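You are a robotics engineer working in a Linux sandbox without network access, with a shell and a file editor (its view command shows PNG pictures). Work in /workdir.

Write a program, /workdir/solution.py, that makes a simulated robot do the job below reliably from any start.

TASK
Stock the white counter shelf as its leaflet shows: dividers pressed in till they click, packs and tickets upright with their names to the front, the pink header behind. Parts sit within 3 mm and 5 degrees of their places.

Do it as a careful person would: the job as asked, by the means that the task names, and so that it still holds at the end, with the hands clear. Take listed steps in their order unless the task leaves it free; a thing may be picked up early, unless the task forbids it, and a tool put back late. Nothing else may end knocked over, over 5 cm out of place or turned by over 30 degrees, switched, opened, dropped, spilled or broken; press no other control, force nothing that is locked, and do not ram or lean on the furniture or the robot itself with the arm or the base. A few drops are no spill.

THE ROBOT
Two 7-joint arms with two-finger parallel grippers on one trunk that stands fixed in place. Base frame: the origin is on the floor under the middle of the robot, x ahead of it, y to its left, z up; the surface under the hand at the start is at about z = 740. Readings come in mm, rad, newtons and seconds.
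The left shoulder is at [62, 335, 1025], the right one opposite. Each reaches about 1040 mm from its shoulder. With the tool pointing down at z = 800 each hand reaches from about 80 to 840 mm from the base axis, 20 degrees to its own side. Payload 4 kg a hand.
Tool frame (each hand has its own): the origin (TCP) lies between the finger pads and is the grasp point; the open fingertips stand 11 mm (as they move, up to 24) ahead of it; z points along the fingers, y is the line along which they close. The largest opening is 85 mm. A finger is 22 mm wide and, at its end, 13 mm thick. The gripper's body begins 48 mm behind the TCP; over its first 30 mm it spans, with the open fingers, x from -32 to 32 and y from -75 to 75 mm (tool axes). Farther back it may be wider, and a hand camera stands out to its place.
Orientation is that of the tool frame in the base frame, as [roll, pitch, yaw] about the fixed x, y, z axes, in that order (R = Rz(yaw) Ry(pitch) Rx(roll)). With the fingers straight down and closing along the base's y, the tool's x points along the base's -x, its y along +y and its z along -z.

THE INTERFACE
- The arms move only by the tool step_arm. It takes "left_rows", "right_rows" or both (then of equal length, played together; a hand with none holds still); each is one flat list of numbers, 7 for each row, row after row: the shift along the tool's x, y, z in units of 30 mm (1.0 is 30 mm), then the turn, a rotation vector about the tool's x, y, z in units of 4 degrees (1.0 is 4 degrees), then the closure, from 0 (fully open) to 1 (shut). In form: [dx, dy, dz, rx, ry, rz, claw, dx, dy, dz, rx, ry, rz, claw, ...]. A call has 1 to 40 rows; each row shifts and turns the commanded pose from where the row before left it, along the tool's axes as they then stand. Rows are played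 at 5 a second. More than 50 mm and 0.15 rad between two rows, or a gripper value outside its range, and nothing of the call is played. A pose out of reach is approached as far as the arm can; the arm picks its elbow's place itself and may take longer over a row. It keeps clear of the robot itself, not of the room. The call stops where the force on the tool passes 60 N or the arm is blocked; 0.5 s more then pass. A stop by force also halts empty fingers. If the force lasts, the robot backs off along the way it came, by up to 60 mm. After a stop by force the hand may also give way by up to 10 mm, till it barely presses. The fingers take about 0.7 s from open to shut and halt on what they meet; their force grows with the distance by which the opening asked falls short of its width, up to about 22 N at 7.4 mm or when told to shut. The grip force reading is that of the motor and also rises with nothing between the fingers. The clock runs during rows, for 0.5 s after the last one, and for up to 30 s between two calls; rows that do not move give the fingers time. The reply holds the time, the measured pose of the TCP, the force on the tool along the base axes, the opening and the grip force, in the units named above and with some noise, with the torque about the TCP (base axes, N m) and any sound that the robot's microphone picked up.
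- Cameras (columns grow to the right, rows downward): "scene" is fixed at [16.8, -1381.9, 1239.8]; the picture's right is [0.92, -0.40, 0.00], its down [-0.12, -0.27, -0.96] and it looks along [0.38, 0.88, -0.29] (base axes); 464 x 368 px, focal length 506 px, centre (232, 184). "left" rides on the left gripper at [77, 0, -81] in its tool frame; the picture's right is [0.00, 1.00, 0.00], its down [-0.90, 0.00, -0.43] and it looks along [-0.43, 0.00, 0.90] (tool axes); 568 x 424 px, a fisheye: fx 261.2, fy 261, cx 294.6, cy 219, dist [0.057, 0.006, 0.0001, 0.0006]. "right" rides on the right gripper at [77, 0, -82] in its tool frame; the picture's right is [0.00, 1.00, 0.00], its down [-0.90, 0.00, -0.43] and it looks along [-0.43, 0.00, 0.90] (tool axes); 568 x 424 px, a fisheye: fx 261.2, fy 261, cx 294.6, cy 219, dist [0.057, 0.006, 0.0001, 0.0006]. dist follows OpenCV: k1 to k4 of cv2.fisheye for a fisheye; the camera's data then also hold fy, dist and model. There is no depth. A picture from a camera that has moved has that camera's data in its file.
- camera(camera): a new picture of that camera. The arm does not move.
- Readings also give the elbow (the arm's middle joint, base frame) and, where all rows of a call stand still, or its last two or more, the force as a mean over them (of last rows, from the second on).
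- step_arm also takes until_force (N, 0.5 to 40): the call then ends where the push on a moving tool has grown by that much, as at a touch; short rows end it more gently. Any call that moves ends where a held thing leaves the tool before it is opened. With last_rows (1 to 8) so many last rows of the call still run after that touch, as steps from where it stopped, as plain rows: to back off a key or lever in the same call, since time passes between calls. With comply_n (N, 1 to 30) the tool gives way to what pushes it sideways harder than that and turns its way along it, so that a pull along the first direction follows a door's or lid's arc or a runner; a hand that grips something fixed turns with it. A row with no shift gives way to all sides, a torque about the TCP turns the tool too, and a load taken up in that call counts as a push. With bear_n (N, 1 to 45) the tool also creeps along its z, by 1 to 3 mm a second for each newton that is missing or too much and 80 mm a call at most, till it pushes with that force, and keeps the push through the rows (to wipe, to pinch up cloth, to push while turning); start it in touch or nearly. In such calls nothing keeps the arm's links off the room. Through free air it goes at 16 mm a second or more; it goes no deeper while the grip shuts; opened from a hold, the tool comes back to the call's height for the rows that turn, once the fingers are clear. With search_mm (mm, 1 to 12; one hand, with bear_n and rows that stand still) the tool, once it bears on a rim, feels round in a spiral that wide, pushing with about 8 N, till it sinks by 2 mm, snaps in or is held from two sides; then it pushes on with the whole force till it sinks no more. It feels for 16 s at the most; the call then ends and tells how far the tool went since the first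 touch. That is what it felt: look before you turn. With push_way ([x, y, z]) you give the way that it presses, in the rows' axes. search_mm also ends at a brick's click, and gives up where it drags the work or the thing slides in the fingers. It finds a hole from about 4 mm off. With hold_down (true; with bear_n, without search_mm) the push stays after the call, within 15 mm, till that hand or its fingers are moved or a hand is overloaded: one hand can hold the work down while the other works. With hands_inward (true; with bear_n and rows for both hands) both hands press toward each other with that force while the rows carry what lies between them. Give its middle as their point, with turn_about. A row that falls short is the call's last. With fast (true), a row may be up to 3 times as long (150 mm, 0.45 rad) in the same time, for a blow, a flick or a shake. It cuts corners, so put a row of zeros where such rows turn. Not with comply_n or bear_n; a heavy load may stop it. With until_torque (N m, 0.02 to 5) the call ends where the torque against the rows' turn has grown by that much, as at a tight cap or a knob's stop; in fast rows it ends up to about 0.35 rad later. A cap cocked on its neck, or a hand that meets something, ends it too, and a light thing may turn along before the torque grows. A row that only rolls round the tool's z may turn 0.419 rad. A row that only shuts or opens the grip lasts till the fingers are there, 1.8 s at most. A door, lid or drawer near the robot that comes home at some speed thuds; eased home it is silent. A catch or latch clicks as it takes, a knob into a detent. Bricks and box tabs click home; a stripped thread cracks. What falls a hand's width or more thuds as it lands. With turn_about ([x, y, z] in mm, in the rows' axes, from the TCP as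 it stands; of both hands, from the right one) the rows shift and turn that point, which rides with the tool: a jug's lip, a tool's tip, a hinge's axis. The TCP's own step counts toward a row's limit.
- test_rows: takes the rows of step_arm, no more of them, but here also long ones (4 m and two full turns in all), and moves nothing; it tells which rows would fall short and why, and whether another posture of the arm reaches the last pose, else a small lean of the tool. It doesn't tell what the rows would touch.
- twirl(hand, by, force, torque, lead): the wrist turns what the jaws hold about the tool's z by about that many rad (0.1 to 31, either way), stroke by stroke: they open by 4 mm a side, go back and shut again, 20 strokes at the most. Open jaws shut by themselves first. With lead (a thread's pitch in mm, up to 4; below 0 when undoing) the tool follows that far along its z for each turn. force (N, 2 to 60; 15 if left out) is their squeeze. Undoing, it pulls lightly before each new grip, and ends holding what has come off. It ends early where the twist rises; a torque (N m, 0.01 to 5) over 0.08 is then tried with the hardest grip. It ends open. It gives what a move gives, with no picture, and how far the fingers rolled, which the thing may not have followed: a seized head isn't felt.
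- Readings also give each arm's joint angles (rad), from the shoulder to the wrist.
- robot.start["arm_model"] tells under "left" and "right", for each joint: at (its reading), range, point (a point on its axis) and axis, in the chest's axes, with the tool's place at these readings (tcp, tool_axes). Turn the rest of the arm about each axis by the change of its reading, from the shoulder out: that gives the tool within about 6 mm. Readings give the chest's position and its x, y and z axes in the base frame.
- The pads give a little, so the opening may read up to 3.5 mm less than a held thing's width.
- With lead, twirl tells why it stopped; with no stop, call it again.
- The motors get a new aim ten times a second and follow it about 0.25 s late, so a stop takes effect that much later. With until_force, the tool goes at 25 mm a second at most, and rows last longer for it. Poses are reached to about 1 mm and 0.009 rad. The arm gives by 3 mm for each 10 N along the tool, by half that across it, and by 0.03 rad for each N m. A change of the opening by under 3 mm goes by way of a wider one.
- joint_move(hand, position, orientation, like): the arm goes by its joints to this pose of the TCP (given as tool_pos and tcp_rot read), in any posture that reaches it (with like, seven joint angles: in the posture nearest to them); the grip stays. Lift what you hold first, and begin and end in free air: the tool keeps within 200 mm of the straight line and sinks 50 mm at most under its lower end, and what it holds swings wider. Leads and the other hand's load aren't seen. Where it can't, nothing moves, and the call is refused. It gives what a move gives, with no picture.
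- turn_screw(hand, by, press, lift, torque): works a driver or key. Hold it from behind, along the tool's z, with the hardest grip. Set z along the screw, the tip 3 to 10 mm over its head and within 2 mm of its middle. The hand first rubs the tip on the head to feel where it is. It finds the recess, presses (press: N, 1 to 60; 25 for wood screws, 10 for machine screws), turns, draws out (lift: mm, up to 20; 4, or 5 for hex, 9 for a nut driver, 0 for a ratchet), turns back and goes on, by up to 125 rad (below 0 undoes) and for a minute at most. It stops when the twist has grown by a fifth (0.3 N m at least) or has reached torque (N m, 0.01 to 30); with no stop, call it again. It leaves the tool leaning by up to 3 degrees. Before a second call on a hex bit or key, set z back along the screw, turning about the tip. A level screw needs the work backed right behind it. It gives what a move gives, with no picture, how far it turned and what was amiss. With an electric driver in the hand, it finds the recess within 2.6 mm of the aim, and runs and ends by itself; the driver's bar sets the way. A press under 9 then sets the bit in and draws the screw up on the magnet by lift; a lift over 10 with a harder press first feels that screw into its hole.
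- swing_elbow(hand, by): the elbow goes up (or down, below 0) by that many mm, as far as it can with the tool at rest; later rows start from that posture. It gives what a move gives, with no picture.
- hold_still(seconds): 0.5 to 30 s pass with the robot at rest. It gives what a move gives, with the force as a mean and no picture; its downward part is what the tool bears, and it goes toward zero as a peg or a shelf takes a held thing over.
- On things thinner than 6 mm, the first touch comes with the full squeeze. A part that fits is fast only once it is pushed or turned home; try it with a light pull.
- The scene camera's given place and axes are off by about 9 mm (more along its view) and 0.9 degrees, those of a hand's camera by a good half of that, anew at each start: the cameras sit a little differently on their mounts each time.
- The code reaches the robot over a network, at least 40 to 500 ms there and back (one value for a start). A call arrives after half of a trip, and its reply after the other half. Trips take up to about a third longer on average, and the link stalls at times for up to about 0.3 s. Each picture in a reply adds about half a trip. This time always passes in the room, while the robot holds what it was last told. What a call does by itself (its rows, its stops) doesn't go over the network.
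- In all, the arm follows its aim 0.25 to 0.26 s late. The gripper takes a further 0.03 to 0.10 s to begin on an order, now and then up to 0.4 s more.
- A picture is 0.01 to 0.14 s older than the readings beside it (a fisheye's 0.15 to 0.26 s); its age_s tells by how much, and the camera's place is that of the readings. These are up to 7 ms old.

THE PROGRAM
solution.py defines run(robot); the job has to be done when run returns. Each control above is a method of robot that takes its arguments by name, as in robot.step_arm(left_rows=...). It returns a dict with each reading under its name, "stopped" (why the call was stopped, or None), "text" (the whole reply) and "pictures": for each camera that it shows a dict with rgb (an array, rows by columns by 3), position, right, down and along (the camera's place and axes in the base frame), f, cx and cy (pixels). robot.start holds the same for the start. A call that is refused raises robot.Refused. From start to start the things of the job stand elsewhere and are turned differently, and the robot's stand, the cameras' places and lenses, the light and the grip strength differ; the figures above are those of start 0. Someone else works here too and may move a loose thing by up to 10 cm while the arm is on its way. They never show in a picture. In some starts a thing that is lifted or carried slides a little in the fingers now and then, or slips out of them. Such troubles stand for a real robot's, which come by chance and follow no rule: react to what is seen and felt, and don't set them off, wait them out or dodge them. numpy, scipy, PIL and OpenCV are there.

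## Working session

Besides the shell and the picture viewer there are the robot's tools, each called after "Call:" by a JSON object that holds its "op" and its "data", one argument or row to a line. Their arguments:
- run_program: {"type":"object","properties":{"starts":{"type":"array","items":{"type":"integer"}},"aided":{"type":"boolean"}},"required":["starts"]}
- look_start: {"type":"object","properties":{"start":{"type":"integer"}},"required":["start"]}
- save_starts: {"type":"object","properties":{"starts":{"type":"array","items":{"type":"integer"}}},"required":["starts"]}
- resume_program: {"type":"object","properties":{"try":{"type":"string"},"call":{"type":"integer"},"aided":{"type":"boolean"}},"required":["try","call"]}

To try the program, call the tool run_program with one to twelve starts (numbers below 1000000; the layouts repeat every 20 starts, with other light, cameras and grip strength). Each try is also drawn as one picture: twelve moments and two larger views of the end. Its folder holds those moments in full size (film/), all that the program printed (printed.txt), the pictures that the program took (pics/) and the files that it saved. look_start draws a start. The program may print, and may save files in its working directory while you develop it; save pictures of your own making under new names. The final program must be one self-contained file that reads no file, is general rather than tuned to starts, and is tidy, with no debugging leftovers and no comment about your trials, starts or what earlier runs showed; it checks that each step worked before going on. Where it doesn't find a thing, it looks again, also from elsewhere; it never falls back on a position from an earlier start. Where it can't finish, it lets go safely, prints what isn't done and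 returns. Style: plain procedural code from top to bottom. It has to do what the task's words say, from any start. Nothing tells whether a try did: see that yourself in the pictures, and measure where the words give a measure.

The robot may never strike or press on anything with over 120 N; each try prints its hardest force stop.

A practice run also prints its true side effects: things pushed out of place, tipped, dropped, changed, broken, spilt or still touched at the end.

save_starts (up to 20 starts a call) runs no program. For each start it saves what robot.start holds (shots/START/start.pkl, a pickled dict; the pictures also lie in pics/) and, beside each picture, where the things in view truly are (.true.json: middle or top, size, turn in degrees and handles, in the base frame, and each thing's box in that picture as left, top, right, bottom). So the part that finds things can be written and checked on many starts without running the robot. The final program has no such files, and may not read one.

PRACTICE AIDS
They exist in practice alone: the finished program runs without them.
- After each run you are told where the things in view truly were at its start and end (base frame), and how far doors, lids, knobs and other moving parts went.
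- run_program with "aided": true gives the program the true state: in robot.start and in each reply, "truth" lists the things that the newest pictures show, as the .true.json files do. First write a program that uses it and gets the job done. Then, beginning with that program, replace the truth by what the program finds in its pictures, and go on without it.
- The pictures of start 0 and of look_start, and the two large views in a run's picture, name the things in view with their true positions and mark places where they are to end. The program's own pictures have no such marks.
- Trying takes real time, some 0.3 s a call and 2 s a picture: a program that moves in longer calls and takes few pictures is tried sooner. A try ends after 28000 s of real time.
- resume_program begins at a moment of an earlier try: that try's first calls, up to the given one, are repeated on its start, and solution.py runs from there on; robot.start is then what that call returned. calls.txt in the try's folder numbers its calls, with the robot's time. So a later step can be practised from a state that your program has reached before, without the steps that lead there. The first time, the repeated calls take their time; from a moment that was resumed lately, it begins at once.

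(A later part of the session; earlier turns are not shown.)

```bash
cd /workdir && cat dev/p2_see.py
```

```text
# Shapes. A box is its lowest and its highest corner. The shelf's frame lies on the table under the
# middle of its lanes, a part's frame in its middle; x is the width, y points to the back, z up.

TABLE = 740.0
LANES = {'white': -144.0, 'yellow': -48.0, 'blue': 48.0, 'black': 144.0}
CORNERS = np.array([[x, y, z] for x in (0, 1) for y in (0, 1) for z in (0, 1)])


def box(x0, x1, y0, y1, z0, z1):
    return np.array([[x0, y0, z0], [x1, y1, z1]], float)


def centred(*size):
    return np.outer([-0.5, 0.5], size)


def grown(b, by):
    return b + np.outer([-1, 1], np.ones(3) * by)


def corners(b):
    return b[0] + CORNERS * (b[1] - b[0])


def lattice(b, step):
    """Points that fill a box up to its faces."""
    axes = [np.linspace(low, high, int(np.ceil((high - low) / step)) + 1) for low, high in b.T]
    return np.stack(np.meshgrid(*axes), -1).reshape(-1, 3)


def frame_of(b, step):
    """Points along a box's twelve edges."""
    points = lattice(b, step)
    return points[(np.isclose(points, b[0]) | np.isclose(points, b[1])).sum(1) >= 2]


def pillow():
    """Points on a pack: a box with round edges and slightly bulging sides."""
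    half, radius = np.array([37.3, 21.6, 35.7]), 9.5
    p = np.sin(lattice(centred(2, 2, 2), 0.17) * np.pi / 2)
    p = p[abs(p).max(1) > 0.999] * half
    core = np.clip(p, radius - half, half - radius)
    p = core + radius * unit(p - core)
    return p * (1 - (p / half) ** 2 @ [[0, 0.035, 0], [0.04, 0, 0], [0, 0.075, 0]])


def blade():
    arc = np.radians(np.arange(0, 91, 18))
    side = np.r_[[[59, -18]], np.c_[48 + 11 * np.cos(arc), 15 + 11 * np.sin(arc)]]
    return np.array([[x, sign * y, z] for x in (-1.5, 1.5) for sign in (-1, 1) for y, z in side])


SHELF_WALLS = [box(-196, 196, -80.5, 73.5, 0, 10), box(-196, 196, -66.5, -62.5, 0, 28),
               box(-196, -192, -66.5, 62.5, 0, 60), box(192, 196, -66.5, 62.5, 0, 60),
               box(-196, 196, 62.5, 73.5, 0, 75), box(-93.7, 93.7, 62.5, 73.5, 0, 91)]
SHELF_WALLS += [box(u - 31.4, u + 31.4, -79.9, -70.1, 0, 22) for u in LANES.values()]
SHELF_SLOTS = [box(-91.2, 91.2, 64.8, 71.2, 75, 91)]
SHELF_SLOTS += [box(u - 28.8, u + 28.8, -77.3, -72.7, 11, 22) for u in LANES.values()]
SHELF_BOXES = SHELF_WALLS + [box(-192, 192, -62.5, 62.5, 0, 20)]

SIZE = {'divider': (12, 123, 52), 'pack': (84, 44, 71.5), 'ticket': (56, 3, 36), 'header': (180, 4, 62)}
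PIECES = {'divider': [blade(), corners(box(-6, 6, -61.5, 61.5, -26, -18))],
          'pack': [pillow()],
          'ticket': [corners(centred(*SIZE['ticket']))],
          'header': [corners(centred(*SIZE['header']))],
          'shelf': [corners(b) for b in SHELF_BOXES]}
BOXES = {kind: [np.array([p.min(0), p.max(0)]) for p in pieces] for kind, pieces in PIECES.items()}
BOXES.update({'pack': [centred(*SIZE['pack'])], 'table': [box(-2000, 2000, -2000, 2000, -50, 0)],
              'leaflet': [box(-210, 210, -3, 6, z, z + 39) for z in range(0, 310, 39)],
              'ticket rack': [box(-31.5, 31.5, -5, 5, -26, -6), box(-52, 52, -18, 18, -26, -18)],
              'header rack': [box(-93, 93, -5.5, 5.5, -39, -15), box(-106, 106, -18, 18, -39, -31)]})
CORE = {'divider': (5, 120, 52), 'pack': (72, 41, 68), 'ticket': (56, 3, 36), 'header': (180, 4, 62),
        'shelf': (392, 150, 56)}
STRIPE = np.array([[-34, -15.6, 34.7], [34, -15.6, 34.7], [34, -9.8, 35.7], [-34, -9.8, 35.7]])
CHANCE = np.random.default_rng(0)
SEEDS = 9000


def fingertip(width):
    """How far the fingertips stand ahead of the TCP at this opening."""
    return 24.3 - 57 * (1 - np.sqrt(1 - ((width / 2 - 6) / 57) ** 2))


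def gripper_boxes(width):
    """Boxes in the tool frame that hold the fingers, their links and the gripper's body."""
    w, tip = width / 2, fingertip(width)
    side = [box(-11, 11, w, w + 13, tip - 20, tip), box(-11, 11, w, w + 16, tip - 40, tip - 20),
            box(-14, 14, w, w + 32, tip - 58, tip - 40), box(-20, 20, 0.6 * w, w + 10, tip - 75, tip - 45),
            box(-20, 20, 12, 72, -100, tip - 66)]
    return side + [b[::-1] * [0, -1, 0] + b * [1, 0, 1] for b in side] + [box(-38, 38, -45, 45, -150, -72)]


# Pictures. Colours are told apart by log(R/G), log(G/B) and log brightness, all taken against the
# table's wood; each shade has a middle and a spread.

SHADES = [('wood', (0, 0, 0), (0.06, 0.08, 0.45)), ('wood', (0.12, 0.12, -0.8), (0.06, 0.1, 0.45)),
          ('white', (-0.22, -0.35, 0.55), (0.08, 0.08, 0.35)), ('white', (-0.2, -0.32, -0.02), (0.08, 0.08, 0.22)),
          ('black', (-0.2, -0.32, -0.88), (0.1, 0.1, 0.32)), ('black', (-0.07, -0.12, -1.25), (0.08, 0.11, 0.33)),
          ('blue', (-0.66, -0.63, 0.15), (0.14, 0.09, 0.5)), ('yellow', (-0.1, 0.38, 0.2), (0.05, 0.14, 0.5)),
          ('pink', (0.55, -0.62, 0.1), (0.22, 0.13, 0.5)), ('teal', (-0.7, -0.28, -0.1), (0.2, 0.07, 0.5)),
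          ('orange', (0.2, 0.03, 0.25), (0.06, 0.1, 0.35)), ('ochre', (0.04, 0.39, 0.05), (0.04, 0.12, 0.4))]
GREYS = ['white', 'black']
STRIPES = {'white': 'orange', 'yellow': 'ochre', 'blue': 'white', 'black': 'teal'}


def tones(picture):
    r, g, b = np.log(cv2.GaussianBlur(picture['rgb'].astype(np.float32), (0, 0), 0.6) + 6).transpose(2, 0, 1)
    return np.dstack([r - g, g - b, (r + g + b) / 3])


def look(hand):
    picture = robot.camera(camera=hand)['pictures'][hand]
    pose = shift(*picture['position'])
    pose[:3, :3] = Rotation.from_matrix(np.c_[picture['right'], picture['down'], picture['along']]).as_matrix()
    view = {'hand': hand, 'pose': pose, 'picture': picture, 'tool': tool(hand), 'opening': opening(hand)}
    tone = tones(picture)
    if hand not in wood_tone:
        wood_tone[hand] = np.median(tone[(abs(tone[..., :2] - [0.28, 0.42]) < [0.2, 0.24]).all(2)], 0)
    odds = {}
    for colour, middle, spread in SHADES:
        distance = (((tone - np.float32(wood_tone[hand] + middle)) / np.float32(spread)) ** 2).sum(2)
        odds[colour] = odds.get(colour, 0) + (1 + distance / 6) ** -5
    total = sum(odds.values())
    view['shares'] = {colour: (255 * odd / total).astype(np.uint8) for colour, odd in odds.items()}
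    return view


def share(view, colours):
    """For each pixel, how likely it is to be of one of these colours."""
    return sum(view['shares'][colour].astype(np.float32) for colour in colours) / 255


def eye(view):
    return view['pose'] @ mount[view['hand']]


def project(view, points, camera=None):
    picture = view['picture']
    p = apply(inv(eye(view) if camera is None else camera), points)
    r = np.hypot(p[..., 0], p[..., 1]) + 1e-9
    angle = np.arctan2(r, p[..., 2])
    scale = angle * np.polyval([*picture['dist'][::-1], 1], angle ** 2) / r
    return p[..., :2] * scale[..., None] * [picture['f'], picture['fy']] + [picture['cx'] - 0.5, picture['cy'] - 0.5]


def sample(image, pixels, mode=cv2.INTER_LINEAR):
    return cv2.remap(image, pixels.astype(np.float32), None, mode)


def crosses(points, origins, boxes):
    """Which of the segments from the points to the origins pass through a box."""
    way = origins - points + 1e-9
    hit = np.zeros(way.shape[:-1], bool)
    for low, high in boxes:
        a, b = (low - points) / way, (high - points) / way
        enter, leave = np.minimum(a, b).max(-1), np.maximum(a, b).min(-1)
        hit |= (leave > np.maximum(enter, 0)) & (enter < 1)
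    return hit


def hidden(points, origin, pose, boxes, margin):
    return crosses(apply(inv(pose), points), apply(inv(pose), origin), [grown(b, margin) for b in boxes])


def cover(mask, view, pose, boxes):
    """Clears the pixels of the mask in which these boxes appear."""
    for b in boxes:
        pixels = project(view, apply(pose, frame_of(b, 25)))
        cv2.fillConvexPoly(mask, cv2.convexHull(np.round(pixels).astype(np.int32)), 0)


def clear_pixels(view):
    """A mask of the pixels that show neither the gripper nor the dark rim of the lens."""
    if 'clear' not in view:
        picture = view['picture']
        mask = np.zeros(picture['rgb'].shape[:2], np.uint8)
        cv2.circle(mask, (round(picture['cx']), round(picture['cy'])), round(1.12 * picture['f']), 1, -1)
        cover(mask, view, view['tool'], gripper_boxes(view['opening']))
        view['clear'] = cv2.erode(mask, np.ones((5, 5), np.uint8), borderValue=0)
    return view['clear']


# Fitting shapes to the edges in pictures.

def along_ring(ring, step):
    """Points along a closed chain of corners, each with the chain's direction there."""
    ways = np.roll(ring, -1, 0) - ring
    lengths = norm(ways, axis=1) + 1e-9
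    ends = np.cumsum(lengths)
    s = np.arange(step / 2, ends[-1], step)
    k = np.searchsorted(ends, s)
    ways = ways[k] / lengths[k, None]
    return ring[k] + (s - ends[k] + lengths[k])[:, None] * ways, ways


def outline(kind, origin, step):
    """Points on a shape's outline as seen from the origin, with the shape to their left."""
    found = []
    for i, piece in enumerate(PIECES[kind]):
        rays = piece - origin
        ahead = (rays / norm(rays, axis=1, keepdims=True)).mean(0)
        first = np.cross(ahead, np.eye(3)[abs(ahead).argmin()])
        flat = rays @ np.c_[first, np.cross(ahead, first)] / (rays @ ahead).clip(1e-3)[:, None]
        hull = cv2.convexHull(flat.astype(np.float32), clockwise=True, returnPoints=False)[:, 0]
        points, ways = along_ring(piece[hull], step)
        outward = np.cross(points - origin, ways)
        beside = points + 0.7 * outward / (norm(outward, axis=1, keepdims=True) + 1e-9)
        free = ~crosses(origin + 9 * (beside - origin), origin, BOXES[kind][:i] + BOXES[kind][i + 1:])
        found.append((points[free], ways[free]))
    return tuple(np.concatenate(a) for a in zip(*found))


def shelf_rims(origin):
    """Points on those upper edges of the shelf that show from the origin, with the top face to their left."""
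    rims = [along_ring(corners(b)[[3, 7, 5, 1]], 5) for b in SHELF_SLOTS]
    for b in SHELF_WALLS:
        points, ways = along_ring(corners(b)[[1, 5, 7, 3]], 5)
        beside = points + np.cross(ways, [0, 0, 1]) - [0, 0, 0.5]
        free = ~crosses(beside, beside + 0.01, SHELF_BOXES)
        rims.append((points[free], ways[free]))
    points, ways = (np.concatenate(a) for a in zip(*rims))
    shown = ~crosses(points, origin, [grown(b, -0.25) for b in SHELF_BOXES])
    return points[shown], ways[shown]


def find_edges(view, image, pose, points, ways, reach):
    """Looks across each predicted edge point for the picture's edge; in a one-channel image, for a rising one.

    Gives the points for which one was found, their edge pixels, the directions across them, and how
    many points were in view."""
    pixels = project(view, apply(pose, points))
    along = project(view, apply(pose, points + ways)) - pixels
    along /= norm(along, axis=1, keepdims=True) + 1e-9
    across = along[:, ::-1] * [1, -1]
    steps = np.arange(-4 * reach - 2, 4 * reach + 3) / 4
    lines = pixels[:, None] + steps[:, None] * across[:, None]
    if not len(lines):
        return points, pixels, across, 0
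    values = sum(sample(image, lines + k * along[:, None], cv2.INTER_CUBIC) for k in (-1, 0, 1)) / 3
    change = values[:, 4:] - values[:, :-4]
    strength = change if image.ndim == 2 else norm(change, axis=2) / np.sqrt(3)
    k = strength[:, 1:-1].argmax(1) + 1
    before, peak, after = (strength[np.arange(len(k)), k + i] for i in (-1, 0, 1))
    offset = steps[k + 2] + 0.125 * (before - after) / (before - 2 * peak + after - 1e-9)
    seen = sample(clear_pixels(view), lines, cv2.INTER_NEAREST).all(1)
    found = seen & (peak > 4) & (peak > before) & (peak >= after)
    return points[found], (pixels + offset[:, None] * across)[found], across[found], seen.sum()


def solve(errors, start, give, scale):
    """Robust least squares; give tells how far each unknown may be expected to lie from zero."""
    x, free = np.array(start, float), np.flatnonzero(give)
    prior = (0.7 / np.asarray(give, float)[free]) ** 2
    for _ in range(4):
        e = errors(x)
        J = np.array([(errors(x + 1e-5 * d) - e) / 1e-5 for d in np.eye(len(x))[free]]).T
        weighted = J.T / (1 + (e / scale) ** 2)
        x[free] -= np.linalg.solve(weighted @ J + np.diag(prior), weighted @ e + prior * x[free])
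    return x, errors(x)


def edge_errors(matches, pose, mounted=None):
    return np.concatenate([((project(view, apply(pose, points), mounted if mounted is None else view['pose'] @ mounted) - pixels)
                            * across).sum(1) for view, points, pixels, across, _ in matches])


def in_the_way(view, points, others):
    """Which of the points lie behind one of the other things, or next to its outline."""
    origin = eye(view)[:3, 3]
    blocked = np.zeros(len(points), bool)
    for other in others:
        if norm(other['pose'][:2, 3] - points[:, :2], axis=1).min(initial=1e9) < 320:
            blocked |= hidden(points + 2 * unit(origin - points), origin, other['pose'], BOXES[other['kind']], 1.0)
    return blocked


def fit_shelf(views, guess, others=(), calibrate=False):
    """Fits the shelf's pose to one hand's views and, with calibrate, also how its camera sits on its mount.

    The outline against the wood gives the rough fit, the rims the fine one."""
    hand, x = views[0]['hand'], np.zeros(12)
    mounted, give = mount[hand], np.r_[30, 30, 0, 0, 0, 0.2, calibrate * np.array([3, 3, 5, 0.007, 0.007, 0.007])]
    for rough, reach in ((True, 20), (True, 10), (True, 5), (False, 3), (False, 3), (False, 2), (False, 1.5)):
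        pose, matches = guess @ twist(x), []
        for view in views:
            origin = apply(inv(pose), eye(view)[:3, 3])
            if rough:
                points, ways = outline('shelf', origin, 4)
                image = -20 * share(view, ['wood'])
            else:
                points, ways = shelf_rims(origin)
                image = view['picture']['rgb'][..., 2].astype(np.float32)
            shown = ~in_the_way(view, apply(pose, points), others)
            matches.append((view, *find_edges(view, image, pose, points[shown], ways[shown], reach)))
        if sum(len(match[1]) for match in matches) < 30:
            return guess, 0.0
        x, e = solve(lambda x: edge_errors(matches, guess @ twist(x), mounted @ twist(x[6:])), x, give, 0.25 * reach)
        mount[hand] = mounted @ twist(x[6:])
        for view in views * calibrate:
            view.pop('clear', None)
    return guess @ twist(x), (abs(e) < 1).sum() / sum(match[-1] for match in matches)


def colours_of(part):
    """The colours that a part's body may show in the light or in the shade, its own first."""
    shown = {'ticket': list(LANES), 'divider': GREYS}.get(part['kind'], [part['colour']])
    return sorted(shown, key=lambda colour: colour != part['colour'])


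def likeness(view, colours):
    """As share; but in front of the shelf, white tells nothing of a part whose own colour is another."""
    beside = np.ones(view['picture']['rgb'].shape[:2], np.uint8)
    if 'white' in colours[1:]:
        cover(beside, view, shelf['pose'], SHELF_BOXES)
    return share(view, colours) - share(view, ['white']) * (1 - beside)


def fit_part(part, views, guess, give, others=(), rough=True, about=None):
    """Fits a part's outline to the views; give is its freedom along and about the base's axes, or those of about.

    Gives the pose and the share of the outline that lies on an edge."""
    about = shift(*guess[:3, 3]) if about is None else about
    x, rest = np.zeros(6), inv(about) @ guess
    stripe = [STRIPES[part['colour']]] if part['kind'] == 'pack' else []
    for by_colour, reach in ((True, 12), (True, 7), (True, 4)) * rough + ((False, 4), (False, 3), (False, 2), (False, 1.5)):
        pose, matches = about @ twist(x) @ rest, []
        for view in views:
            origin = apply(inv(pose), eye(view)[:3, 3])
            contours = [(*outline(part['kind'], origin, 2.5), colours_of(part) + stripe)]
            if stripe and unit(origin - STRIPE[0])[2] > 0.4:
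                contours.append((*along_ring(STRIPE, 1.5), stripe))
            for points, ways, colours in contours:
                shown = ~in_the_way(view, apply(pose, points), others)
                image = 20 * likeness(view, colours) if by_colour else view['picture']['rgb'].astype(np.float32)
                matches.append((view, *find_edges(view, image, pose, points[shown], ways[shown], reach)))
        if sum(len(match[1]) for match in matches) < 12:
            return guess, 0.0
        x, e = solve(lambda x: edge_errors(matches, about @ twist(x) @ rest), x, give, 0.3 * reach)
    return about @ twist(x) @ rest, (abs(e) < 1).sum() / sum(match[-1] for match in matches)


# Searching by colour. A pose scores by how much more of the colour lies inside its outline than around it.

def colour_maps(colours, views, others):
    """For each view where these colours are, and which pixels count: not those of known things of such colour."""
    maps = []
    for view in views:
        counts = clear_pixels(view).copy()
        for other in others:
            if other['colour'] in (colours[:1] if other['kind'] == 'shelf' else colours + ['mixed']):
                cover(counts, view, other['pose'], [grown(b, 1.5) for b in BOXES[other['kind']]])
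        maps.append((view, np.dstack([likeness(view, colours) * counts, counts])))
    return maps


def mean_colour(maps, poses, points, half=None):
    """The colour's mean at these points for each pose, and in how many views they show.

    With half, the points lie on the edges of a box of that half size, and only its outline counts."""
    placed = points @ poses[:, :3, :3].transpose(0, 2, 1) + poses[:, None, :3, 3]
    total = np.zeros((len(poses), 2))
    for view, image in maps:
        values = sample(image, project(view, placed))
        if half is not None:
            origin = np.einsum('nij,ni->nj', poses[:, :3, :3], eye(view)[:3, 3] - poses[:, :3, 3])
            facing = np.isclose(abs(points), half) & (np.sign(points) * origin[:, None] > half)
            values *= (facing.sum(2) == 1)[..., None]
        total += values.mean(1)
    return total[:, 0] / (total[:, 1] + 1e-6), total[:, 1]


def contrast(maps, kind, poses):
    core = centred(*CORE[kind])
    step = max(CORE[kind]) / 4
    inside, shown = mean_colour(maps, poses, lattice(core * 0.88, step))
    around, _ = mean_colour(maps, poses, frame_of(grown(core, 5), step), core[1] + 5)
    return (inside - around) * np.minimum(1, shown / min(2.0, 0.7 * len(maps)))


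def jiggled(poses, reach, loose):
    """The poses, each moved at random over the table; if loose, also up and down and out of level."""
    steps = CHANCE.normal(size=(len(poses), 6)) * reach * np.array([1, 1, loose, loose / 40, loose / 40, 1 / 40])
    moved = poses.copy()
    moved[:, :3, 3] += steps[:, :3]
    moved[:, :3, :3] = Rotation.from_rotvec(steps[:, 3:]).as_matrix() @ poses[:, :3, :3]
    return moved


def search(kind, maps, spots, rests, loose=False, count=4):
    """The best matching poses, with their scores, among these ways to rest on these spots."""
    seeds = []
    for height in {round(rest[2, 3], 1) for rest in rests}:
        centres = np.array([shift(x, y, z + height) for x, y, z in spots])
        colour, shown = mean_colour(maps, centres, corners(centred(2, 2, 2)))
        likely = np.argsort(-colour * np.minimum(1, shown / min(2.0, 0.7 * len(maps))))[:SEEDS // len(rests)]
        seeds += [centres[likely] @ shift(z=-height) @ rest for rest in rests if round(rest[2, 3], 1) == height]
    seeds = np.concatenate(seeds)
    scores, found = contrast(maps, kind, seeds), []
    for _ in range(count):
        pose = seeds[scores.argmax()]
        scores[(norm(seeds[:, :3, 3] - pose[:3, 3], axis=1) < 20) & (abs(seeds[:, :3, :3] * pose[:3, :3]).sum(1).min(1) > 0.8)] = -1
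        for reach in (5, 3.5, 2.5, 1.5, 1):
            tries = np.r_[pose[None], jiggled(np.tile(pose, (80, 1, 1)), reach, loose)]
            score = contrast(maps, kind, tries)
            pose = tries[score.argmax()]
        found.append((score.max(), pose))
    return sorted(found, key=lambda item: -item[0])


def stripe_scores(part, views, poses):
    """How much more of its stripe's colour a pack has on the stripe than beside it, in each of these similar poses."""
    above = [view for view in views if unit(apply(inv(poses[0]), eye(view)[:3, 3]) - STRIPE[0])[2] > 0.25]
    maps = colour_maps([STRIPES[part['colour']]], above, [])
    line = lattice(box(-30, 30, -14, -11.5, 35.3, 35.3), 2.5)
    return mean_colour(maps, poses, line)[0] - mean_colour(maps, poses @ shift(y=8), line)[0]


def face_tone(ticket, views):
    """The mean tone of a ticket's face in the view that shows it best."""
    origins = apply(inv(ticket['pose']), [eye(view)[:3, 3] for view in views])
    view = views[(origins[:, 1] / norm(origins, axis=1) ** 3).argmin()]
    face = apply(ticket['pose'], lattice(box(-22, 22, -1.5, -1.5, -2, 14), 1))
    return sample(tones(view['picture']), project(view, face[None]))[0].mean(0)
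```

```bash
cd /workdir && cat dev/p3_room.py dev/p4_find.py
```

```text
# The room as far as it is known. Each thing has a kind, a colour and a pose. A part also gets a place,
# and while it is carried, the hand and its pose in that hand's tool frame.

shelf = {'kind': 'shelf', 'colour': 'white'}
fixtures = [{'kind': 'table', 'colour': 'wood', 'pose': shift(z=TABLE)}]
parts = []
work_area = np.zeros((2, 3))
PARKED = {'right': pointing_down(380, -480, 1020, -60), 'left': pointing_down(330, 430, 1020, 55)}
MAP_ORIGIN, MAP_CELL, MAP_SIZE = np.array([0, -900]), 3.0, (350, 600)
CARRY_HEIGHT, CARRY_GAP = 40.0, 18.0


def name(part):
    return part['kind'] if part['kind'] == 'divider' else f"{part['colour']} {part['kind']}"


def all_but(part=None):
    return [thing for thing in fixtures + parts if thing is not part]


def box_corners(kind, pose):
    return apply(pose, np.concatenate([corners(b) for b in BOXES[kind]]))


def bottom(kind, pose):
    return box_corners(kind, pose)[:, 2].min()


@lru_cache
def gripper_points(width):
    camera, wrist = box(38, 100, -28, 28, -125, -68), box(-46, 46, -46, 46, -330, -150)
    return np.concatenate([lattice(b, 6 if b[1, 2] > -50 else 16) for b in gripper_boxes(width) + [camera, wrist]])


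def clearance(points, things):
    """How near the points come to any of the things, of which none counts as thinner than 9 mm; below zero inside one."""
    nearest = 60.0
    for thing in things:
        local = apply(inv(thing['pose']), points)
        low, high = local.min(0), local.max(0)
        for b in BOXES[thing['kind']]:
            b = grown(b, (9 - b[1] + b[0]).clip(0) / 2)
            if np.maximum(b[0] - high, low - b[1]).max() < nearest:
                beyond = np.maximum(b[0] - local, local - b[1])
                nearest = min(nearest, (norm(beyond.clip(0), axis=1) + beyond.max(1).clip(max=0)).min())
    return nearest


def room_for(width, poses, things):
    return min(clearance(apply(T, gripper_points(round(width))), things) for T in poses)


def travel(hand, goal):
    """Takes the empty hand to the goal, above everything and, where the leaflet is in the way, in front of it."""
    here, width = tool(hand), asked_opening[hand]
    if max(apart(here, goal)) < 15:
        return move(hand, goal)
    tallest = max([TABLE + 92] + [box_corners(part['kind'], part['pose'])[:, 2].max() for part in parts])
    ends = [shift(z=max(0, tallest + 15 - apply(T, gripper_points(round(width)))[:, 2].min())) @ T for T in (here, goal)]
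    for back in (0, 60, 120):
        stops = [ends[0]] + [shift(-back) @ T for T in ends if back] + [ends[1]]
        if room_for(width, way_through(hand, stops, 45)[2::2] + ends, [f for f in fixtures if f['kind'] == 'leaflet']) > 5:
            break
    else:
        stops = ends
    move(hand, *stops, goal)


def make_way_for(hand):
    """Parks the other hand."""
    other = HANDS[1 - HANDS.index(hand)]
    if apart(tool(other), PARKED[other])[0] > 20:
        travel(other, PARKED[other])


def map_cells(points):
    return np.clip(np.round((points[..., :2] - MAP_ORIGIN) / MAP_CELL).astype(np.int32), 0, np.subtract(MAP_SIZE, 1))


def skyline(things):
    """A map of how high the things stand above the table."""
    heights = np.zeros(MAP_SIZE, np.float32)
    blocks = [apply(thing['pose'], corners(b)) for thing in things for b in BOXES[thing['kind']]]
    for block in sorted(blocks, key=lambda block: block[:, 2].max()):
        cv2.fillConvexPoly(heights, cv2.convexHull(map_cells(block)[:, ::-1].copy()), block[:, 2].max() - TABLE)
    return heights


def beneath(heights, footprint, margin):
    """The map of the greatest height under a footprint, for each place of its origin."""
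    cells = np.round(footprint[:, 1::-1] / MAP_CELL).astype(np.int32)
    pad = round(margin / MAP_CELL)
    half = abs(cells).max() + pad
    kernel = np.zeros((2 * half + 1,) * 2, np.uint8)
    cv2.fillConvexPoly(kernel, cv2.convexHull(cells + half), 1)
    return cv2.dilate(heights, cv2.dilate(kernel, cv2.getStructuringElement(cv2.MORPH_ELLIPSE, (2 * pad + 1,) * 2)))


def route(part, goal):
    """Poses of the tool that bring the held part to the goal, round things rather than high over them.

    The way has two straight legs; the part is turned where they meet."""
    kind, hand, held = part['kind'], part['hand'], part['held']
    ends = tool(hand) @ held, goal
    load = np.r_[box_corners(kind, np.eye(4)), apply(inv(held), corners(centred(22, opening(hand) + 26, 0)))]
    heights = skyline(all_but(part))
    bends = np.r_[[T[:3, 3] for T in ends], lattice(work_area, 15)]
    cost, levels = 0, []
    for T in ends:
        line = T[:3, 3] + np.linspace(0, 1, 120)[:, None, None] * (bends - T[:3, 3])
        under = beneath(heights, load @ T[:3, :3].T, 4)[tuple(map_cells(line).T)].max(1)
        levels.append(np.maximum(under + CARRY_GAP, CARRY_HEIGHT))
        there = np.tile(T @ inv(held), (len(bends), 1, 1))
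        there[:, :2, 3] += (bends - T[:3, 3])[:, :2]
        cost = cost + (norm((bends - T[:3, 3])[:, :2], axis=1) + 30) * levels[-1] + 1e6 * ~in_reach(hand, there)
    swept = np.concatenate([apply(turn('z', angle), load @ T[:3, :3].T) for T in ends for angle in range(0, 360, 15)])
    if apart(*ends)[1] > 3:
        levels.append(np.maximum(beneath(heights, swept, 6)[tuple(map_cells(bends).T)] + CARRY_GAP, levels[1]))
    best = (cost + 150 * levels[-1]).argmin()
    first, second, turning = (levels[i][best] for i in (0, 1, -1))
    stops = [(0, ends[0][:3, 3], first), (0, bends[best], first), (0, bends[best], turning), (1, bends[best], turning),
             (1, bends[best], second), (1, goal[:3, 3], second)]
    poses = []
    for end, (x, y, _), level in stops:
        T = ends[end]
        pose = shift(x - T[0, 3], y - T[1, 3], TABLE + level - bottom(kind, T)) @ T @ inv(held)
        if not poses or max(apart(pose, poses[-1])) > 0.5:
            poses.append(pose)
    note('route', name(part), bends[best][:2], first, turning, second)
    return poses + [goal @ inv(held)]


# Finding things.

READY = {'left': pointing_down(450, 250, 1020, 20), 'right': pointing_down(450, -230, 1020, -20)}
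READY_JOINTS = [0.0, 0.3, -0.3, 1.65, 0.1, 1.25, 2.4]
HALF_TURN = turn('z', 180)
ON_THE_LEVEL, ANY_WAY = [10, 10, 0, 0, 0, 0.2], [10, 10, 10, 0.2, 0.2, 0.2]
IN_RACKS = ('ticket', 'header')

# Places to look from, as x and y from the shelf, height above the table and heading.
SHELF_VIEWS = {'left': [(0, 130, 150, 10), (0, 150, 160, 90), (-50, 170, 170, 180)],
               'right': [(0, -110, 150, -20), (0, 90, 150, 0), (-20, 100, 150, -90), (-50, 0, 170, -180), (0, -130, 160, -90)]}
# Parts of the table: the hand that looks, the area from the shelf, what may stand there, and the views.
AREAS = [('left', box(-200, 230, 180, 520, 0, 0), 'pack',
          [(0, 420, 200, 90), (90, 330, 200, 30), (-60, 350, 200, 30), (-40, 250, 200, 270)]),
         ('right', box(-200, 230, -500, -180, 0, 0), 'pack',
          [(-40, -260, 200, -270), (0, -450, 200, -90), (110, -350, 200, -30), (-60, -330, 200, -30)]),
         ('right', box(-290, -100, -460, -200, 0, 0), 'header',
          [(-230, -320, 170, -30), (-190, -290, 170, -140), (-190, -340, 170, -180)]),
         ('right', box(-290, -100, -190, 120, 0, 0), 'divider',
          [(-180, 70, 150, -270), (-180, -150, 150, -90), (-180, -30, 150, -20)]),
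         ('right', box(-290, -130, 20, 360, 0, 0), 'ticket',
          [(-220, 70, 120, 0), (-220, 170, 120, 0), (-220, 270, 120, 0)])]
STOCK = [('pack', colour) for colour in LANES] * 2 + [('header', 'pink')] + [('ticket', 'mixed')] * 4 + [('divider', 'black')] * 3


def view_from(hand, x, y, height, yaw):
    """A picture from this place, or from as near to it as the arm and the things around allow."""
    T = pointing_down(x, y, TABLE + height, yaw)
    for _ in range(40):
        excess = wrist_turn(hand, T) - np.clip(wrist_turn(hand, T), 4 - WRIST_RANGE, WRIST_RANGE - 4)
        T = T @ turn('z', excess)
        if not reaches(hand, T):
            T = shift(*unit(T[:2, 3] - SHOULDER[hand][:2]) * (12 if extension(hand, T) < 400 else -12)) @ T
        elif room_for(asked_opening[hand], [T], all_but()) < 15:
            T = shift(-8, 0, 12) @ T
        else:
            break
    travel(hand, T)
    return look(hand)


def views_by_shelf(hand, places, offset=(0, 0, 0)):
    make_way_for(hand)
    x, y = shelf['pose'][:2, 3]
    return [view_from(hand, *np.add((x + dx, y + dy, height), offset), yaw) for dx, dy, height, yaw in places]


def standing(kind, headings=range(0, 180, 12)):
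    """Upright poses over the origin; tickets and the header stand on the floor of a rack."""
    height = CORE[kind][2] / 2 if kind == 'shelf' else SIZE[kind][2] / 2 + 8 * (kind in IN_RACKS)
    return [turn('z', angle) @ shift(z=height) for angle in headings]


def lying(kind):
    """Poses over the origin in which a part lies that has fallen over."""
    sides = [turn(axis, 90) for axis in {'divider': 'y', 'pack': 'xy'}.get(kind, 'x')]
    return [turn('z', angle) @ shift(z=-bottom(kind, side)) @ side for side in sides for angle in range(0, 180, 12)]


def get_ready():
    """Brings each arm into the posture that all its moves start from."""
    for hand, T in READY.items():
        asked_opening[hand], mount[hand] = FULL_OPENING, np.eye(4)
        try:
            take(robot.joint_move(hand=hand, position=T[:3, 3].tolist(), like=READY_JOINTS,
                                  orientation=Rotation.from_matrix(T[:3, :3]).as_euler('xyz').tolist()))
        except robot.Refused:
            move(hand, T)


def find_leaflet(views):
    """The leaflet leans back behind the shelf; its lower part shows as grey between wood."""
    spots = lattice(box(85, 175, -200, 200, 0, 0), 5) + shelf['pose'][:3, 3]
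    poses = np.array([shift(*spot) for spot in spots]) @ turn('z', -90) @ turn('x', -30)
    maps = colour_maps(GREYS, views, [shelf])
    paper = [box(160, 202, 0, 0, 5, 60), box(0, 200, 0, 0, 3, 15)]
    around = [box(208, 250, 0, 0, 5, 60), box(0, 200, 0, 0, -15, -3)]
    scores = sum(sign * mean_colour(maps, poses, lattice(b, 8) * [side, 1, 1])[0]
                 for sign, boxes in ((1, paper), (-1, around)) for b in boxes for side in (-1, 1))
    note('leaflet', poses[scores.argmax()][:2, 3] - shelf['pose'][:2, 3], scores.max())
    return {'kind': 'leaflet', 'colour': 'mixed', 'pose': shift(-5) @ poses[scores.argmax()]}


def find_shelf(hand, overview):
    """Measures the shelf's pose, and with it how this hand's camera sits."""
    spots = lattice(box(350, 750, -400, 150, TABLE, TABLE), 12)
    for attempt in range(3):
        guesses = [shelf.get('pose')]
        if attempt or 'pose' not in shelf:
            found = search('shelf', colour_maps(['white'], overview, []), spots, standing('shelf', range(-130, -49, 10)), count=6)
            guesses = [shift(z=TABLE - pose[2, 3]) @ pose for _, pose in found]
            shelf['pose'] = guesses[0]
            fixtures[1:] = shelf, find_leaflet(overview)
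        views = views_by_shelf(hand, SHELF_VIEWS[hand], (-15 * attempt, 0, 20 * attempt))
        for pose in guesses:
            for _ in range(2):
                pose, quality = fit_shelf(views, pose, calibrate=True)
            note('shelf', hand, pose[:2, 3], heading(pose), quality, mount[hand][:3, 3], 1000 * rotvec(mount[hand]))
            if quality > 0.74:
                shelf['pose'] = pose
                fixtures[1:] = shelf, find_leaflet(overview)
                return
            mount[hand] = np.eye(4)
        overview = overview + [view_from(hand, 430, y, 300, heading(READY[hand])) for y in (-200, 0)]
    raise Mishap('the shelf was not found')


def rack_for(part, pose):
    in_rack = part['kind'] in IN_RACKS and tilt(pose) < 10
    return [{'kind': part['kind'] + ' rack', 'colour': 'wood', 'pose': pose}] * int(in_rack)


def likely_side(part, views, pose):
    """Tells a part's sides apart: a pack's by its stripe, a flat part's by the way it stood and would topple."""
    if part['kind'] == 'pack':
        return stripe_scores(part, views, pose[None])[0]
    last = part.get('pose', shelf['pose'])
    toppled = unit((pose - last)[:3, 3] * [1, 1, 0]) + [0, 0, 1]
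    return (part['kind'] in IN_RACKS) * (0.3 * pose[:3, 0] @ last[:3, 0] + 0.1 * pose[:3, 2] @ toppled)


def best_match(part, views, spots, rests, loose=False):
    """Searches for a part by its colour and fits its outline; gives how well it matches, and its pose."""
    others, fits = all_but(part), []
    for other in parts:
        if other is not part:
            spots = spots[norm(spots[:, :2] - other['pose'][:2, 3], axis=1) > 25]
    found = search(part['kind'], colour_maps(colours_of(part), views, others), spots, rests, loose)
    for score, pose in [(score, pose) for score, pose in found[:2] if score > found[0][0] - 0.15]:
        spun = pose @ twist(np.r_[0, 0, 0, np.pi * upward_axis(pose)])
        for guess in [pose, spun] + [pose @ HALF_TURN, spun @ HALF_TURN] * int(tilt(pose) > 45 and part['kind'] != 'divider'):
            fitted, quality = fit_part(part, views, guess, ANY_WAY if loose else ON_THE_LEVEL, others + rack_for(part, guess))
            quality *= clearance(fitted[None, :3, 3], others) > -2
            fits.append((score + quality + likely_side(part, views, fitted), score, quality, fitted))
    _, score, quality, pose = max(fits, key=lambda fit: fit[0])
    note('match', name(part), loose, pose[:3, 3], heading(pose), tilt(pose), score, quality, np.array([fit[0] for fit in fits]))
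    return (score + quality) / 2, pose


def find_standing(part, areas, margin):
    """Looks for a part where and how such parts stand at first; gives how well it matches, and its pose."""
    kind = part['kind']
    spread, step = (12, 6) if kind in IN_RACKS else (48, 12) if kind == 'divider' and not margin else (90, 12)
    rests = standing(kind, range(-90 - spread, -89 + spread, step))
    matches = [best_match(part, views, lattice(grown(area, [margin, margin, 0]) + shelf['pose'][:3, 3], 4 if kind == 'ticket' else 7), rests)
               for (_, area, there, _), views in zip(AREAS, areas) if there == kind]
    return max(matches, key=lambda match: match[0])


def name_tickets(views):
    """Gives the tickets their colours by comparing their faces with each other."""
    faces = [(face_tone(part, views), part) for part in parts if part['kind'] == 'ticket']
    for colour, weights in (('yellow', [0, 1, 0]), ('blue', [-1, -1, 0]), ('white', [0, 0, 1]), ('black', [0, 0, -1])):
        faces.sort(key=lambda face: face[0] @ weights)
        faces.pop()[1]['colour'] = colour


def survey():
    """Finds the shelf, the leaflet and all parts."""
    get_ready()
    overview = [look(hand) for hand in HANDS]
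    for hand in ('left', 'right'):
        find_shelf(hand, overview)
    areas, missing = [[] for _ in AREAS], list(STOCK)
    for attempt, offset in enumerate([(0, 0, 0), (-40, 50, 40), (40, -50, 20)]):
        for (hand, _, kind, places), views in zip(AREAS, areas):
            if kind in dict(missing):
                views += views_by_shelf(hand, places, offset)
        for kind, colour in list(missing):
            part = {'kind': kind, 'colour': colour, 'place': None, 'hand': None, 'done': False, 'mishaps': 0, 'blocked': []}
            match, part['pose'] = find_standing(part, areas, 40 * attempt)
            if match > 0.52 - 0.04 * attempt:
                missing.remove((kind, colour))
                parts.append(part)
                fixtures.extend(rack_for(part, part['pose']))
    if missing:
        raise Mishap('not found: ' + ', '.join(name({'kind': kind, 'colour': colour}) for kind, colour in missing))
    name_tickets(areas[-1])
    middles = np.array([thing['pose'][:3, 3] for thing in parts + [shelf]])
    work_area[:] = box(middles[:, 0].min() + 20, shelf['pose'][0, 3] + 70, middles[:, 1].min(), middles[:, 1].max(), TABLE, TABLE)


def look_around(x, y, height):
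    """Pictures of a spot from four sides."""
    hand = 'right' if extension('right', pointing_down(x, y, TABLE + 140, 0)) < 700 else 'left'
    make_way_for(hand)
    set_opening(hand, FULL_OPENING)
    headings = bearing(hand, shift(x, y)) + np.array([45, 135, 225, 315])
    if wrist_turn(hand, tool(hand)) > 0:
        headings = headings[::-1]
    return [view_from(hand, *apply(shift(x, y) @ turn('z', yaw), [-30, 0, 0])[:2], height, yaw) for yaw in headings]


def white_on_white(part, views):
    """At its place in the shelf a white part shows only by its edges, and a pack also by its stripe."""
    guess = shelf['pose'] @ shift(*part['place'])
    if part['kind'] == 'pack':
        spots = np.array([guess @ shift(*spot) for spot in lattice(box(-9, 9, -70, 10, 0, 0), 2)])
        poses = np.concatenate([spots @ turn('z', angle) for angle in range(-24, 25, 4)])
        guess = poses[stripe_scores(part, views, poses).argmax()]
    pose, quality = fit_part(part, views, guess, ON_THE_LEVEL, all_but(part), rough=False)
    note('white on white', pose[:3, 3], heading(pose), quality)
    return 0.9 * quality, pose


def find_near(part, views, middle, reach):
    """Looks for a part that may stand, lie or lean, on the table or on the shelf."""
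    kind = part['kind']
    spots = lattice(box(-reach, reach, -reach, reach, TABLE, TABLE), 7) + [*middle, 0]
    spots = spots[(spots[:, :2] > work_area[0, :2] - [95, 145]).all(1)]
    spots[:, 2] += np.minimum(skyline([shelf])[tuple(map_cells(spots).T)], 20)
    seat = apply(shelf['pose'], part['place'])
    spots = np.r_[spots, [seat - standing(kind)[0][:3, 3]]]
    upright = best_match(part, views, spots, standing(kind))
    if part['colour'] == 'white' and norm(seat[:2] - middle) < 110:
        upright = max(upright, white_on_white(part, views), key=lambda match: match[0])
    fallen = best_match(part, views, spots, standing(kind) + lying(kind), loose=True)
    if upright[0] > fallen[0] - 0.05:
        return upright
    return fallen[0], levelled(fallen[1]) if tilt(fallen[1]) < 3 else fallen[1]


def find_again(part):
    """Looks for a part that is not where it was, first near there and then farther off."""
    middle = part['pose'][:2, 3]
    for height, reach in ((150, 130), (130, 50), (240, 280), (140, 50)):
        match, pose = find_near(part, look_around(*middle, height), middle, reach)
        note('again', name(part), pose[:3, 3], heading(pose), tilt(pose), match, truth_error(part, pose))
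        if match > (0.62 if reach > 50 else 0.52) and norm(pose[:2, 3] - middle) < 75:
            part['pose'] = pose
            return
        middle = (pose if reach > 50 else part['pose'])[:2, 3]
    raise Mishap(f'the {name(part)} was not found')
```

```bash
cd /workdir && sed -n 1,270p dev/p5_job.py
```

```text
# Gripping.

# For each kind: the turn that lays the fingers' line across the part, its width there, the room that the
# open fingers may leave, and places for the TCP in the part's frame with the tool's lean, the best first.
GRIPS = {'divider': (90, 3.0, (20, 11), [(0, 0, 22, 0), (0, 20, 22, 0), (0, -20, 22, 0), (0, 0, 22, 15), (0, 0, 22, -15)]),
         'pack': (0, 43.5, (18, 10, 5), [(0, 0, 38, 0), (18, 0, 38, 0), (-18, 0, 38, 0), (0, 0, 38, 15), (0, 0, 38, -15)]),
         'ticket': (90, 56.0, (9,), [(0, -3.5, 18, 0)]),
         'header': (0, 4.0, (20,), [(0, 0, 24, 0), (0, 0, 24, 15), (0, 0, 24, -15)])}
# How far from its middle a fallen part may be taken so that there is room for the other hand.
ASIDE = {'divider': (40, 29, 50), 'pack': (26,), 'ticket': (0,), 'header': (50, 72)}
HOVER = {'divider': 40, 'pack': 36, 'ticket': 36, 'header': 44}


def has_fallen(pose):
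    return upward_axis(pose)[2] == 0


def upright_grips(kind):
    """Ways to hold a part from its top. A grip has the tool's pose in the part's frame."""
    across, width, spares, points = GRIPS[kind]
    return [{'pose': shift(x, y, z) @ turn('z', across + half) @ DOWN @ turn('y', lean * (-1 if half else 1)),
             'width': width, 'opening': width + spare, 'slack': 0, 'cost': 0.3 * i + 0.15 * j}
            for i, (x, y, z, lean) in enumerate(points) for j, spare in enumerate(spares) for half in (0, 180)]


def side_grips(kind, up, offsets):
    """Ways to take a fallen part across its height. At a thin one the fingertips go down to what it lies on."""
    width, along, grips = SIZE[kind][2], np.cross(up, [0, 0, 1]), []
    thickness, length = abs(up) @ CORE[kind], abs(along) @ CORE[kind]
    level = -4 if thickness < 10 else thickness / 2 - 20
    for (i, offset), spare, side, half in product(enumerate(offsets), (12, 6), (-1, 1), (-1, 1)):
        T = shift(*up * (level + fingertip(width + spare)) + along * side * offset * (length > 50))
        T[:3, :3] = np.c_[along * half, [0, 0, half], -up]
        grips.append({'pose': T, 'width': width, 'opening': width + spare, 'slack': 7 * (thickness < 10),
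                      'cost': 0.2 * i + 0.3 * (spare < 12)})
    return grips


def choose_grip(hand, part, pose, goals, offsets):
    """The grip with enough room that this hand can take in this pose and bring to one of the goals, with that goal."""
    kind, others, best, best_score = part['kind'], all_but(part), None, 0
    for grip in side_grips(kind, upward_axis(pose), offsets) if has_fallen(pose) else upright_grips(kind):
        T, ends = pose @ grip['pose'], [(goal, goal @ grip['pose']) for goal in goals]
        ends = [(goal, end) for goal, end in ends if reaches(hand, end, shift(z=30) @ end)]
        if ends and tilt(T) > 125 and reaches(hand, T, T @ shift(z=-HOVER[kind])):
            goal, end = min(ends, key=lambda end: abs(wrist_turn(hand, end[1]) - wrist_turn(hand, T)))
            room = room_for(grip['opening'], [T @ shift(z=-grip['slack'])], others)
            wrists = abs(wrist_turn(hand, T)) + abs(wrist_turn(hand, end))
            failures = sum(max(apart(T, blocked)) < 8 for blocked in part['blocked'])
            score = min(room, 4) + 0.02 * min(room, 30) + 4 - grip['cost'] - 0.002 * wrists - 2.5 * failures
            if room > -2 and score > best_score:
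                best, best_score = (grip, goal), score
    return best


def best_fit(part, views, guesses, give, about=None):
    """The best of the fine fits from several guesses; the first has a small lead."""
    fits = [fit_part(part, views, guess, give, all_but(part), rough=False, about=about) for guess in guesses]
    note('fits', np.array([f[1] for f in fits]))
    return max(fits, key=lambda fit: fit[1] + 0.04 * (fit is fits[0]))


def look_before_grip(hand, part, grip):
    """Brings the open hand just over the part and measures where it is now."""
    kind = part['kind']
    make_way_for(hand)
    set_opening(hand, grip['opening'])
    for _ in range(3):
        before = part['pose']
        travel(hand, before @ grip['pose'] @ shift(z=-HOVER[kind]))
        views, across = [look(hand)], (before @ grip['pose'])[:2, 0 if kind == 'ticket' else 1]
        guesses = [shift(*across * step) @ before for step in (0, 3, -3)]
        if kind == 'pack':
            pose, quality = fit_part(part, views, before, ON_THE_LEVEL, all_but(part))
        elif kind == 'header' and not has_fallen(before):
            pose, quality = best_fit(part, views, guesses, [0.7, 5, 0, 0, 0, 0.05], about=before)
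        else:
            pose, quality = best_fit(part, views, guesses, ON_THE_LEVEL)
        score = contrast(colour_maps(colours_of(part), views, all_but(part)), kind, pose[None])[0]
        note('hover', name(part), (inv(before) @ pose)[:3, 3], heading(inv(before) @ pose), quality, score, truth_error(part, pose))
        if quality < 0.5:
            raise Mishap(f'the {name(part)} is not where it was')
        part['pose'] = pose
        if max(apart(pose, before)) < 3.5:
            return


def holds(hand, width):
    return max(0.5 * width, width - 5) < opening(hand) < width + 4


def check_held(part):
    part['pose'] = tool(part['hand']) @ part['held']
    if not holds(part['hand'], part['width']):
        raise Mishap(f'the {name(part)} is not in the fingers')


def close_on(hand, part, grip):
    """Goes the last way to the grip and shuts the fingers; gives the part's pose in the tool frame."""
    T = part['pose'] @ grip['pose']
    if not feel(hand, T, 5, 2 if grip['slack'] else 4):
        settle(hand, T)
    elif apart(tool(hand), T)[0] > grip['slack'] + 1:
        part['blocked'].append(T)
        raise Mishap(f'the fingers met something at the {name(part)}')
    off = inv(tool(hand)) @ T
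    set_opening(hand, 0)
    note('closed', name(part), hand, off[:3, 3], opening(hand), reading[hand + '_ft_force'])
    return twist([off[0, 3], 0, off[2, 3], 0, rotvec(off)[1], 0]) @ inv(grip['pose'])


def pick_up(hand, part, grip, goal):
    look_before_grip(hand, part, grip)
    part.update(held=close_on(hand, part, grip), hand=hand, goal=goal, width=grip['width'],
                sure=tilt(part['pose']) < 0.5, pressed=False)
    check_held(part)


def carry(part, goal):
    move(part['hand'], *route(part, goal), speed=30)
    check_held(part)


def let_go(part):
    """Opens the fingers a little and draws them back off the part."""
    check_held(part)
    hand, part['hand'] = part['hand'], None
    set_opening(hand, part['width'] + (4.5 if part['kind'] == 'pack' else 9))
    move(hand, tool(hand) @ shift(z=-38), speed=6)


def set_down(part, pose):
    """Lowers the part until it stands; it may have slid down in the fingers on its way."""
    hand, aim = part['hand'], pose @ inv(part['held'])
    if not feel(hand, shift(z=13) @ aim, 5, 3):
        settle(hand, shift(z=13) @ aim, 0.6)
    touched = feel(hand, shift(z=-7) @ aim, 3, 1)
    gap = tool(hand)[2, 3] - aim[2, 3]
    note('set down', touched, (inv(pose) @ tool(hand) @ part['held'])[:3, 3], truth_error(part, pose))
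    if not touched or gap > 22:
        raise Mishap(f'the {name(part)} does not stand where it should')
    part['held'] = inv(tool(hand)) @ shift(z=-gap) @ tool(hand) @ part['held']
    let_go(part)


def free_poses(part, hand):
    """Poses in which the part would rest on the bare table within easy reach of this hand; near and roomy ones first."""
    kind, heights, found = part['kind'], skyline(all_but(part)), []
    spots = lattice(work_area, 15)
    spots = spots[abs(norm(spots[:, :2] - SHOULDER[hand][:2], axis=1) - 490) < 190]
    for angle, margin in product((0, 30, -30, 60, -60, 90, -90), (32, 14)):
        rest = turn('z', angle) @ shift(*-part['pose'][:3, 3]) @ levelled(part['pose'])
        rest = shift(z=-bottom(kind, rest)) @ rest
        free = spots[beneath(heights, box_corners(kind, rest), margin)[tuple(map_cells(spots).T)] < 1]
        found += [(norm(spot - part['pose'][:3, 3]) + 0.3 * abs(angle) - 8 * margin, shift(*spot) @ rest) for spot in free]
    return [pose for _, pose in sorted(found, key=lambda item: item[0])[:400:2]]


def put_aside(part):
    """Sets the part down on the table; one that did not stand upright before is then looked at anew."""
    carry(part, shift(z=25) @ part['goal'])
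    set_down(part, part['goal'])
    if not part['sure']:
        find_again(part)


def next_grip(part, pose):
    """The right hand takes an upright part for its seat, the left hand a fallen one, to pass it over."""
    hand, goals = ('left', [pose]) if has_fallen(pose) else ('right', seats(part))
    return hand, choose_grip(hand, part, pose, goals, ASIDE[part['kind']])


def choose_free_goal(part):
    """Gives the held part a goal on the table, from where it can be taken anew."""
    hand, held = part['hand'], part['held']
    for goal in free_poses(part, 'left' if has_fallen(part['pose']) else 'right'):
        T = goal @ inv(held)
        if reaches(hand, T, shift(z=40) @ T) and room_for(part['width'] + 9, [shift(z=7) @ T], all_but(part)) > 0 and next_grip(part, goal)[1]:
            return part.update(goal=goal, sure=False)
    raise Mishap(f'there is no room for the {name(part)}')


def take_hold(part):
    """Picks the part up for its next step or, if that cannot be done from here, for a better spot on the table."""
    hand, choice = next_grip(part, part['pose'])
    if choice and has_fallen(part['pose']):
        return pick_up(hand, part, choice[0], None)
    if choice and (tilt(part['pose']) < 0.5 or part['kind'] != 'pack'):
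        return pick_up(hand, part, *choice)
    aside = ASIDE[part['kind']]
    for goal, mover in product(free_poses(part, hand), HANDS):
        choice = choose_grip(mover, part, part['pose'], [goal], (0, aside[0] / 2) + aside)
        if choice and room_for(choice[0]['opening'], [shift(z=7) @ goal @ choice[0]['pose']], all_but(part)) > 0 and next_grip(part, goal)[1]:
            return pick_up(mover, part, *choice)
    raise Mishap(f'no hand can take the {name(part)}')


def meeting(part):
    """Where the hands can meet, each leaning toward the other: the part's pose and the right hand's grip."""
    left = inv(part['held'])
    grips = sorted(upright_grips(part['kind']), key=lambda grip: grip['cost'] - min(apart(grip['pose'], left)[0], 58))
    grips = [grip for grip in grips if np.allclose(grip['pose'][:3, 3], grips[0]['pose'][:3, 3]) and grip['cost'] == grips[0]['cost']]
    for height, azimuth in product((110, 150, 200), (0, -20, 20, -40, 40)):
        pose = shift(max(420, shelf['pose'][0, 3] - 140), -20, TABLE + height)
        ways = apply(turn('z', azimuth), [[0, -1, -1], [0, 1, -1]])
        pose[:3, :3] = Rotation.align_vectors(unit(ways), [left[:3, 2], [0, 0, -1]])[0].as_matrix()
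        for grip in sorted(grips, key=lambda grip: abs(wrist_turn('right', pose @ grip['pose']))):
            tools = pose @ left, pose @ grip['pose']
            if (room_for(FULL_OPENING, tools, all_but(part)) > 12 and all(map(reaches, ('left', 'right'), tools))
                    and can_move('left', tools[0]) and can_move('right', tools[1] @ shift(z=-80), tools[1])):
                return pose, grip
    raise Mishap(f'the hands cannot pass the {name(part)}')


def hand_over(part):
    """Passes a fallen part from the left hand to the right, which takes it by its top and turns it upright."""
    make_way_for('left')
    pose, grip = meeting(part)
    note('meeting', pose[:3, 3], grip['pose'][:3, 3], wrist_turn('left', pose @ inv(part['held'])), wrist_turn('right', pose @ grip['pose']))
    carry(part, shift(*(pose - part['pose'])[:3, 3]) @ part['pose'])
    move('left', pose @ inv(part['held']), speed=25)
    check_held(part)
    set_opening('right', grip['opening'])
    clear = part['pose'] @ grip['pose'] @ shift(z=-80)
    travel('right', clear)
    try:
        held = close_on('right', part, grip)
        if not holds('right', grip['width']):
            raise Mishap(f'the right hand did not get the {name(part)}')
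    except Mishap:
        set_opening('right', grip['opening'])
        move('right', clear, speed=15)
        raise
    set_opening('left', part['width'] + 12)
    part.update(hand='right', held=held, width=grip['width'])
    move('left', tool('left') @ shift(z=-80), speed=12)
    make_way_for('right')
    check_held(part)
    T = tool('right')
    move('right', pointing_down(*T[:3, 3], heading(T)), speed=25)
    check_held(part)
    if part['kind'] == 'pack':
        choose_free_goal(part)
    else:
        part['goal'] = min(seats(part), key=lambda seat: abs(wrist_turn('right', seat @ inv(held))))


# Stocking the shelf.

# How far above its seat a part may come to rest on a rim, and where round the seat the mouth is felt for.
RIM = {'divider': 17.0, 'ticket': 11.0, 'header': 16.0}
FEELING = [(0, 0), (0, -1), (0, 1), (1.2, 0), (-1.2, 0), (0, 0), (0, 2), (0, -2), (2.4, 0), (-2.4, 0), (0, 3.2), (0, -3.2)]
PACK_SHORT, PUSH_LEAN = 6.0, 18.0
ATTEMPTS, ROUNDS = 4, 3


def places_of(part):
    """The places that the leaflet shows for such a part, in the shelf's frame, in the order of filling."""
    u = LANES.get(part['colour'])
    return {'divider': [(96, 0, 37), (0, 0, 37), (-96, 0, 37)], 'pack': [(u, 29, 55.75), (u, -29, 55.75)],
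            'ticket': [(u, -75, 29)], 'header': [(0, 68, 106)]}[part['kind']]


def seats(part):
    """The poses in which a part is where it belongs."""
    seat = shelf['pose'] @ shift(*part['place'])
    return [seat, seat @ HALF_TURN] if part['kind'] in ('divider', 'header') else [seat]
```

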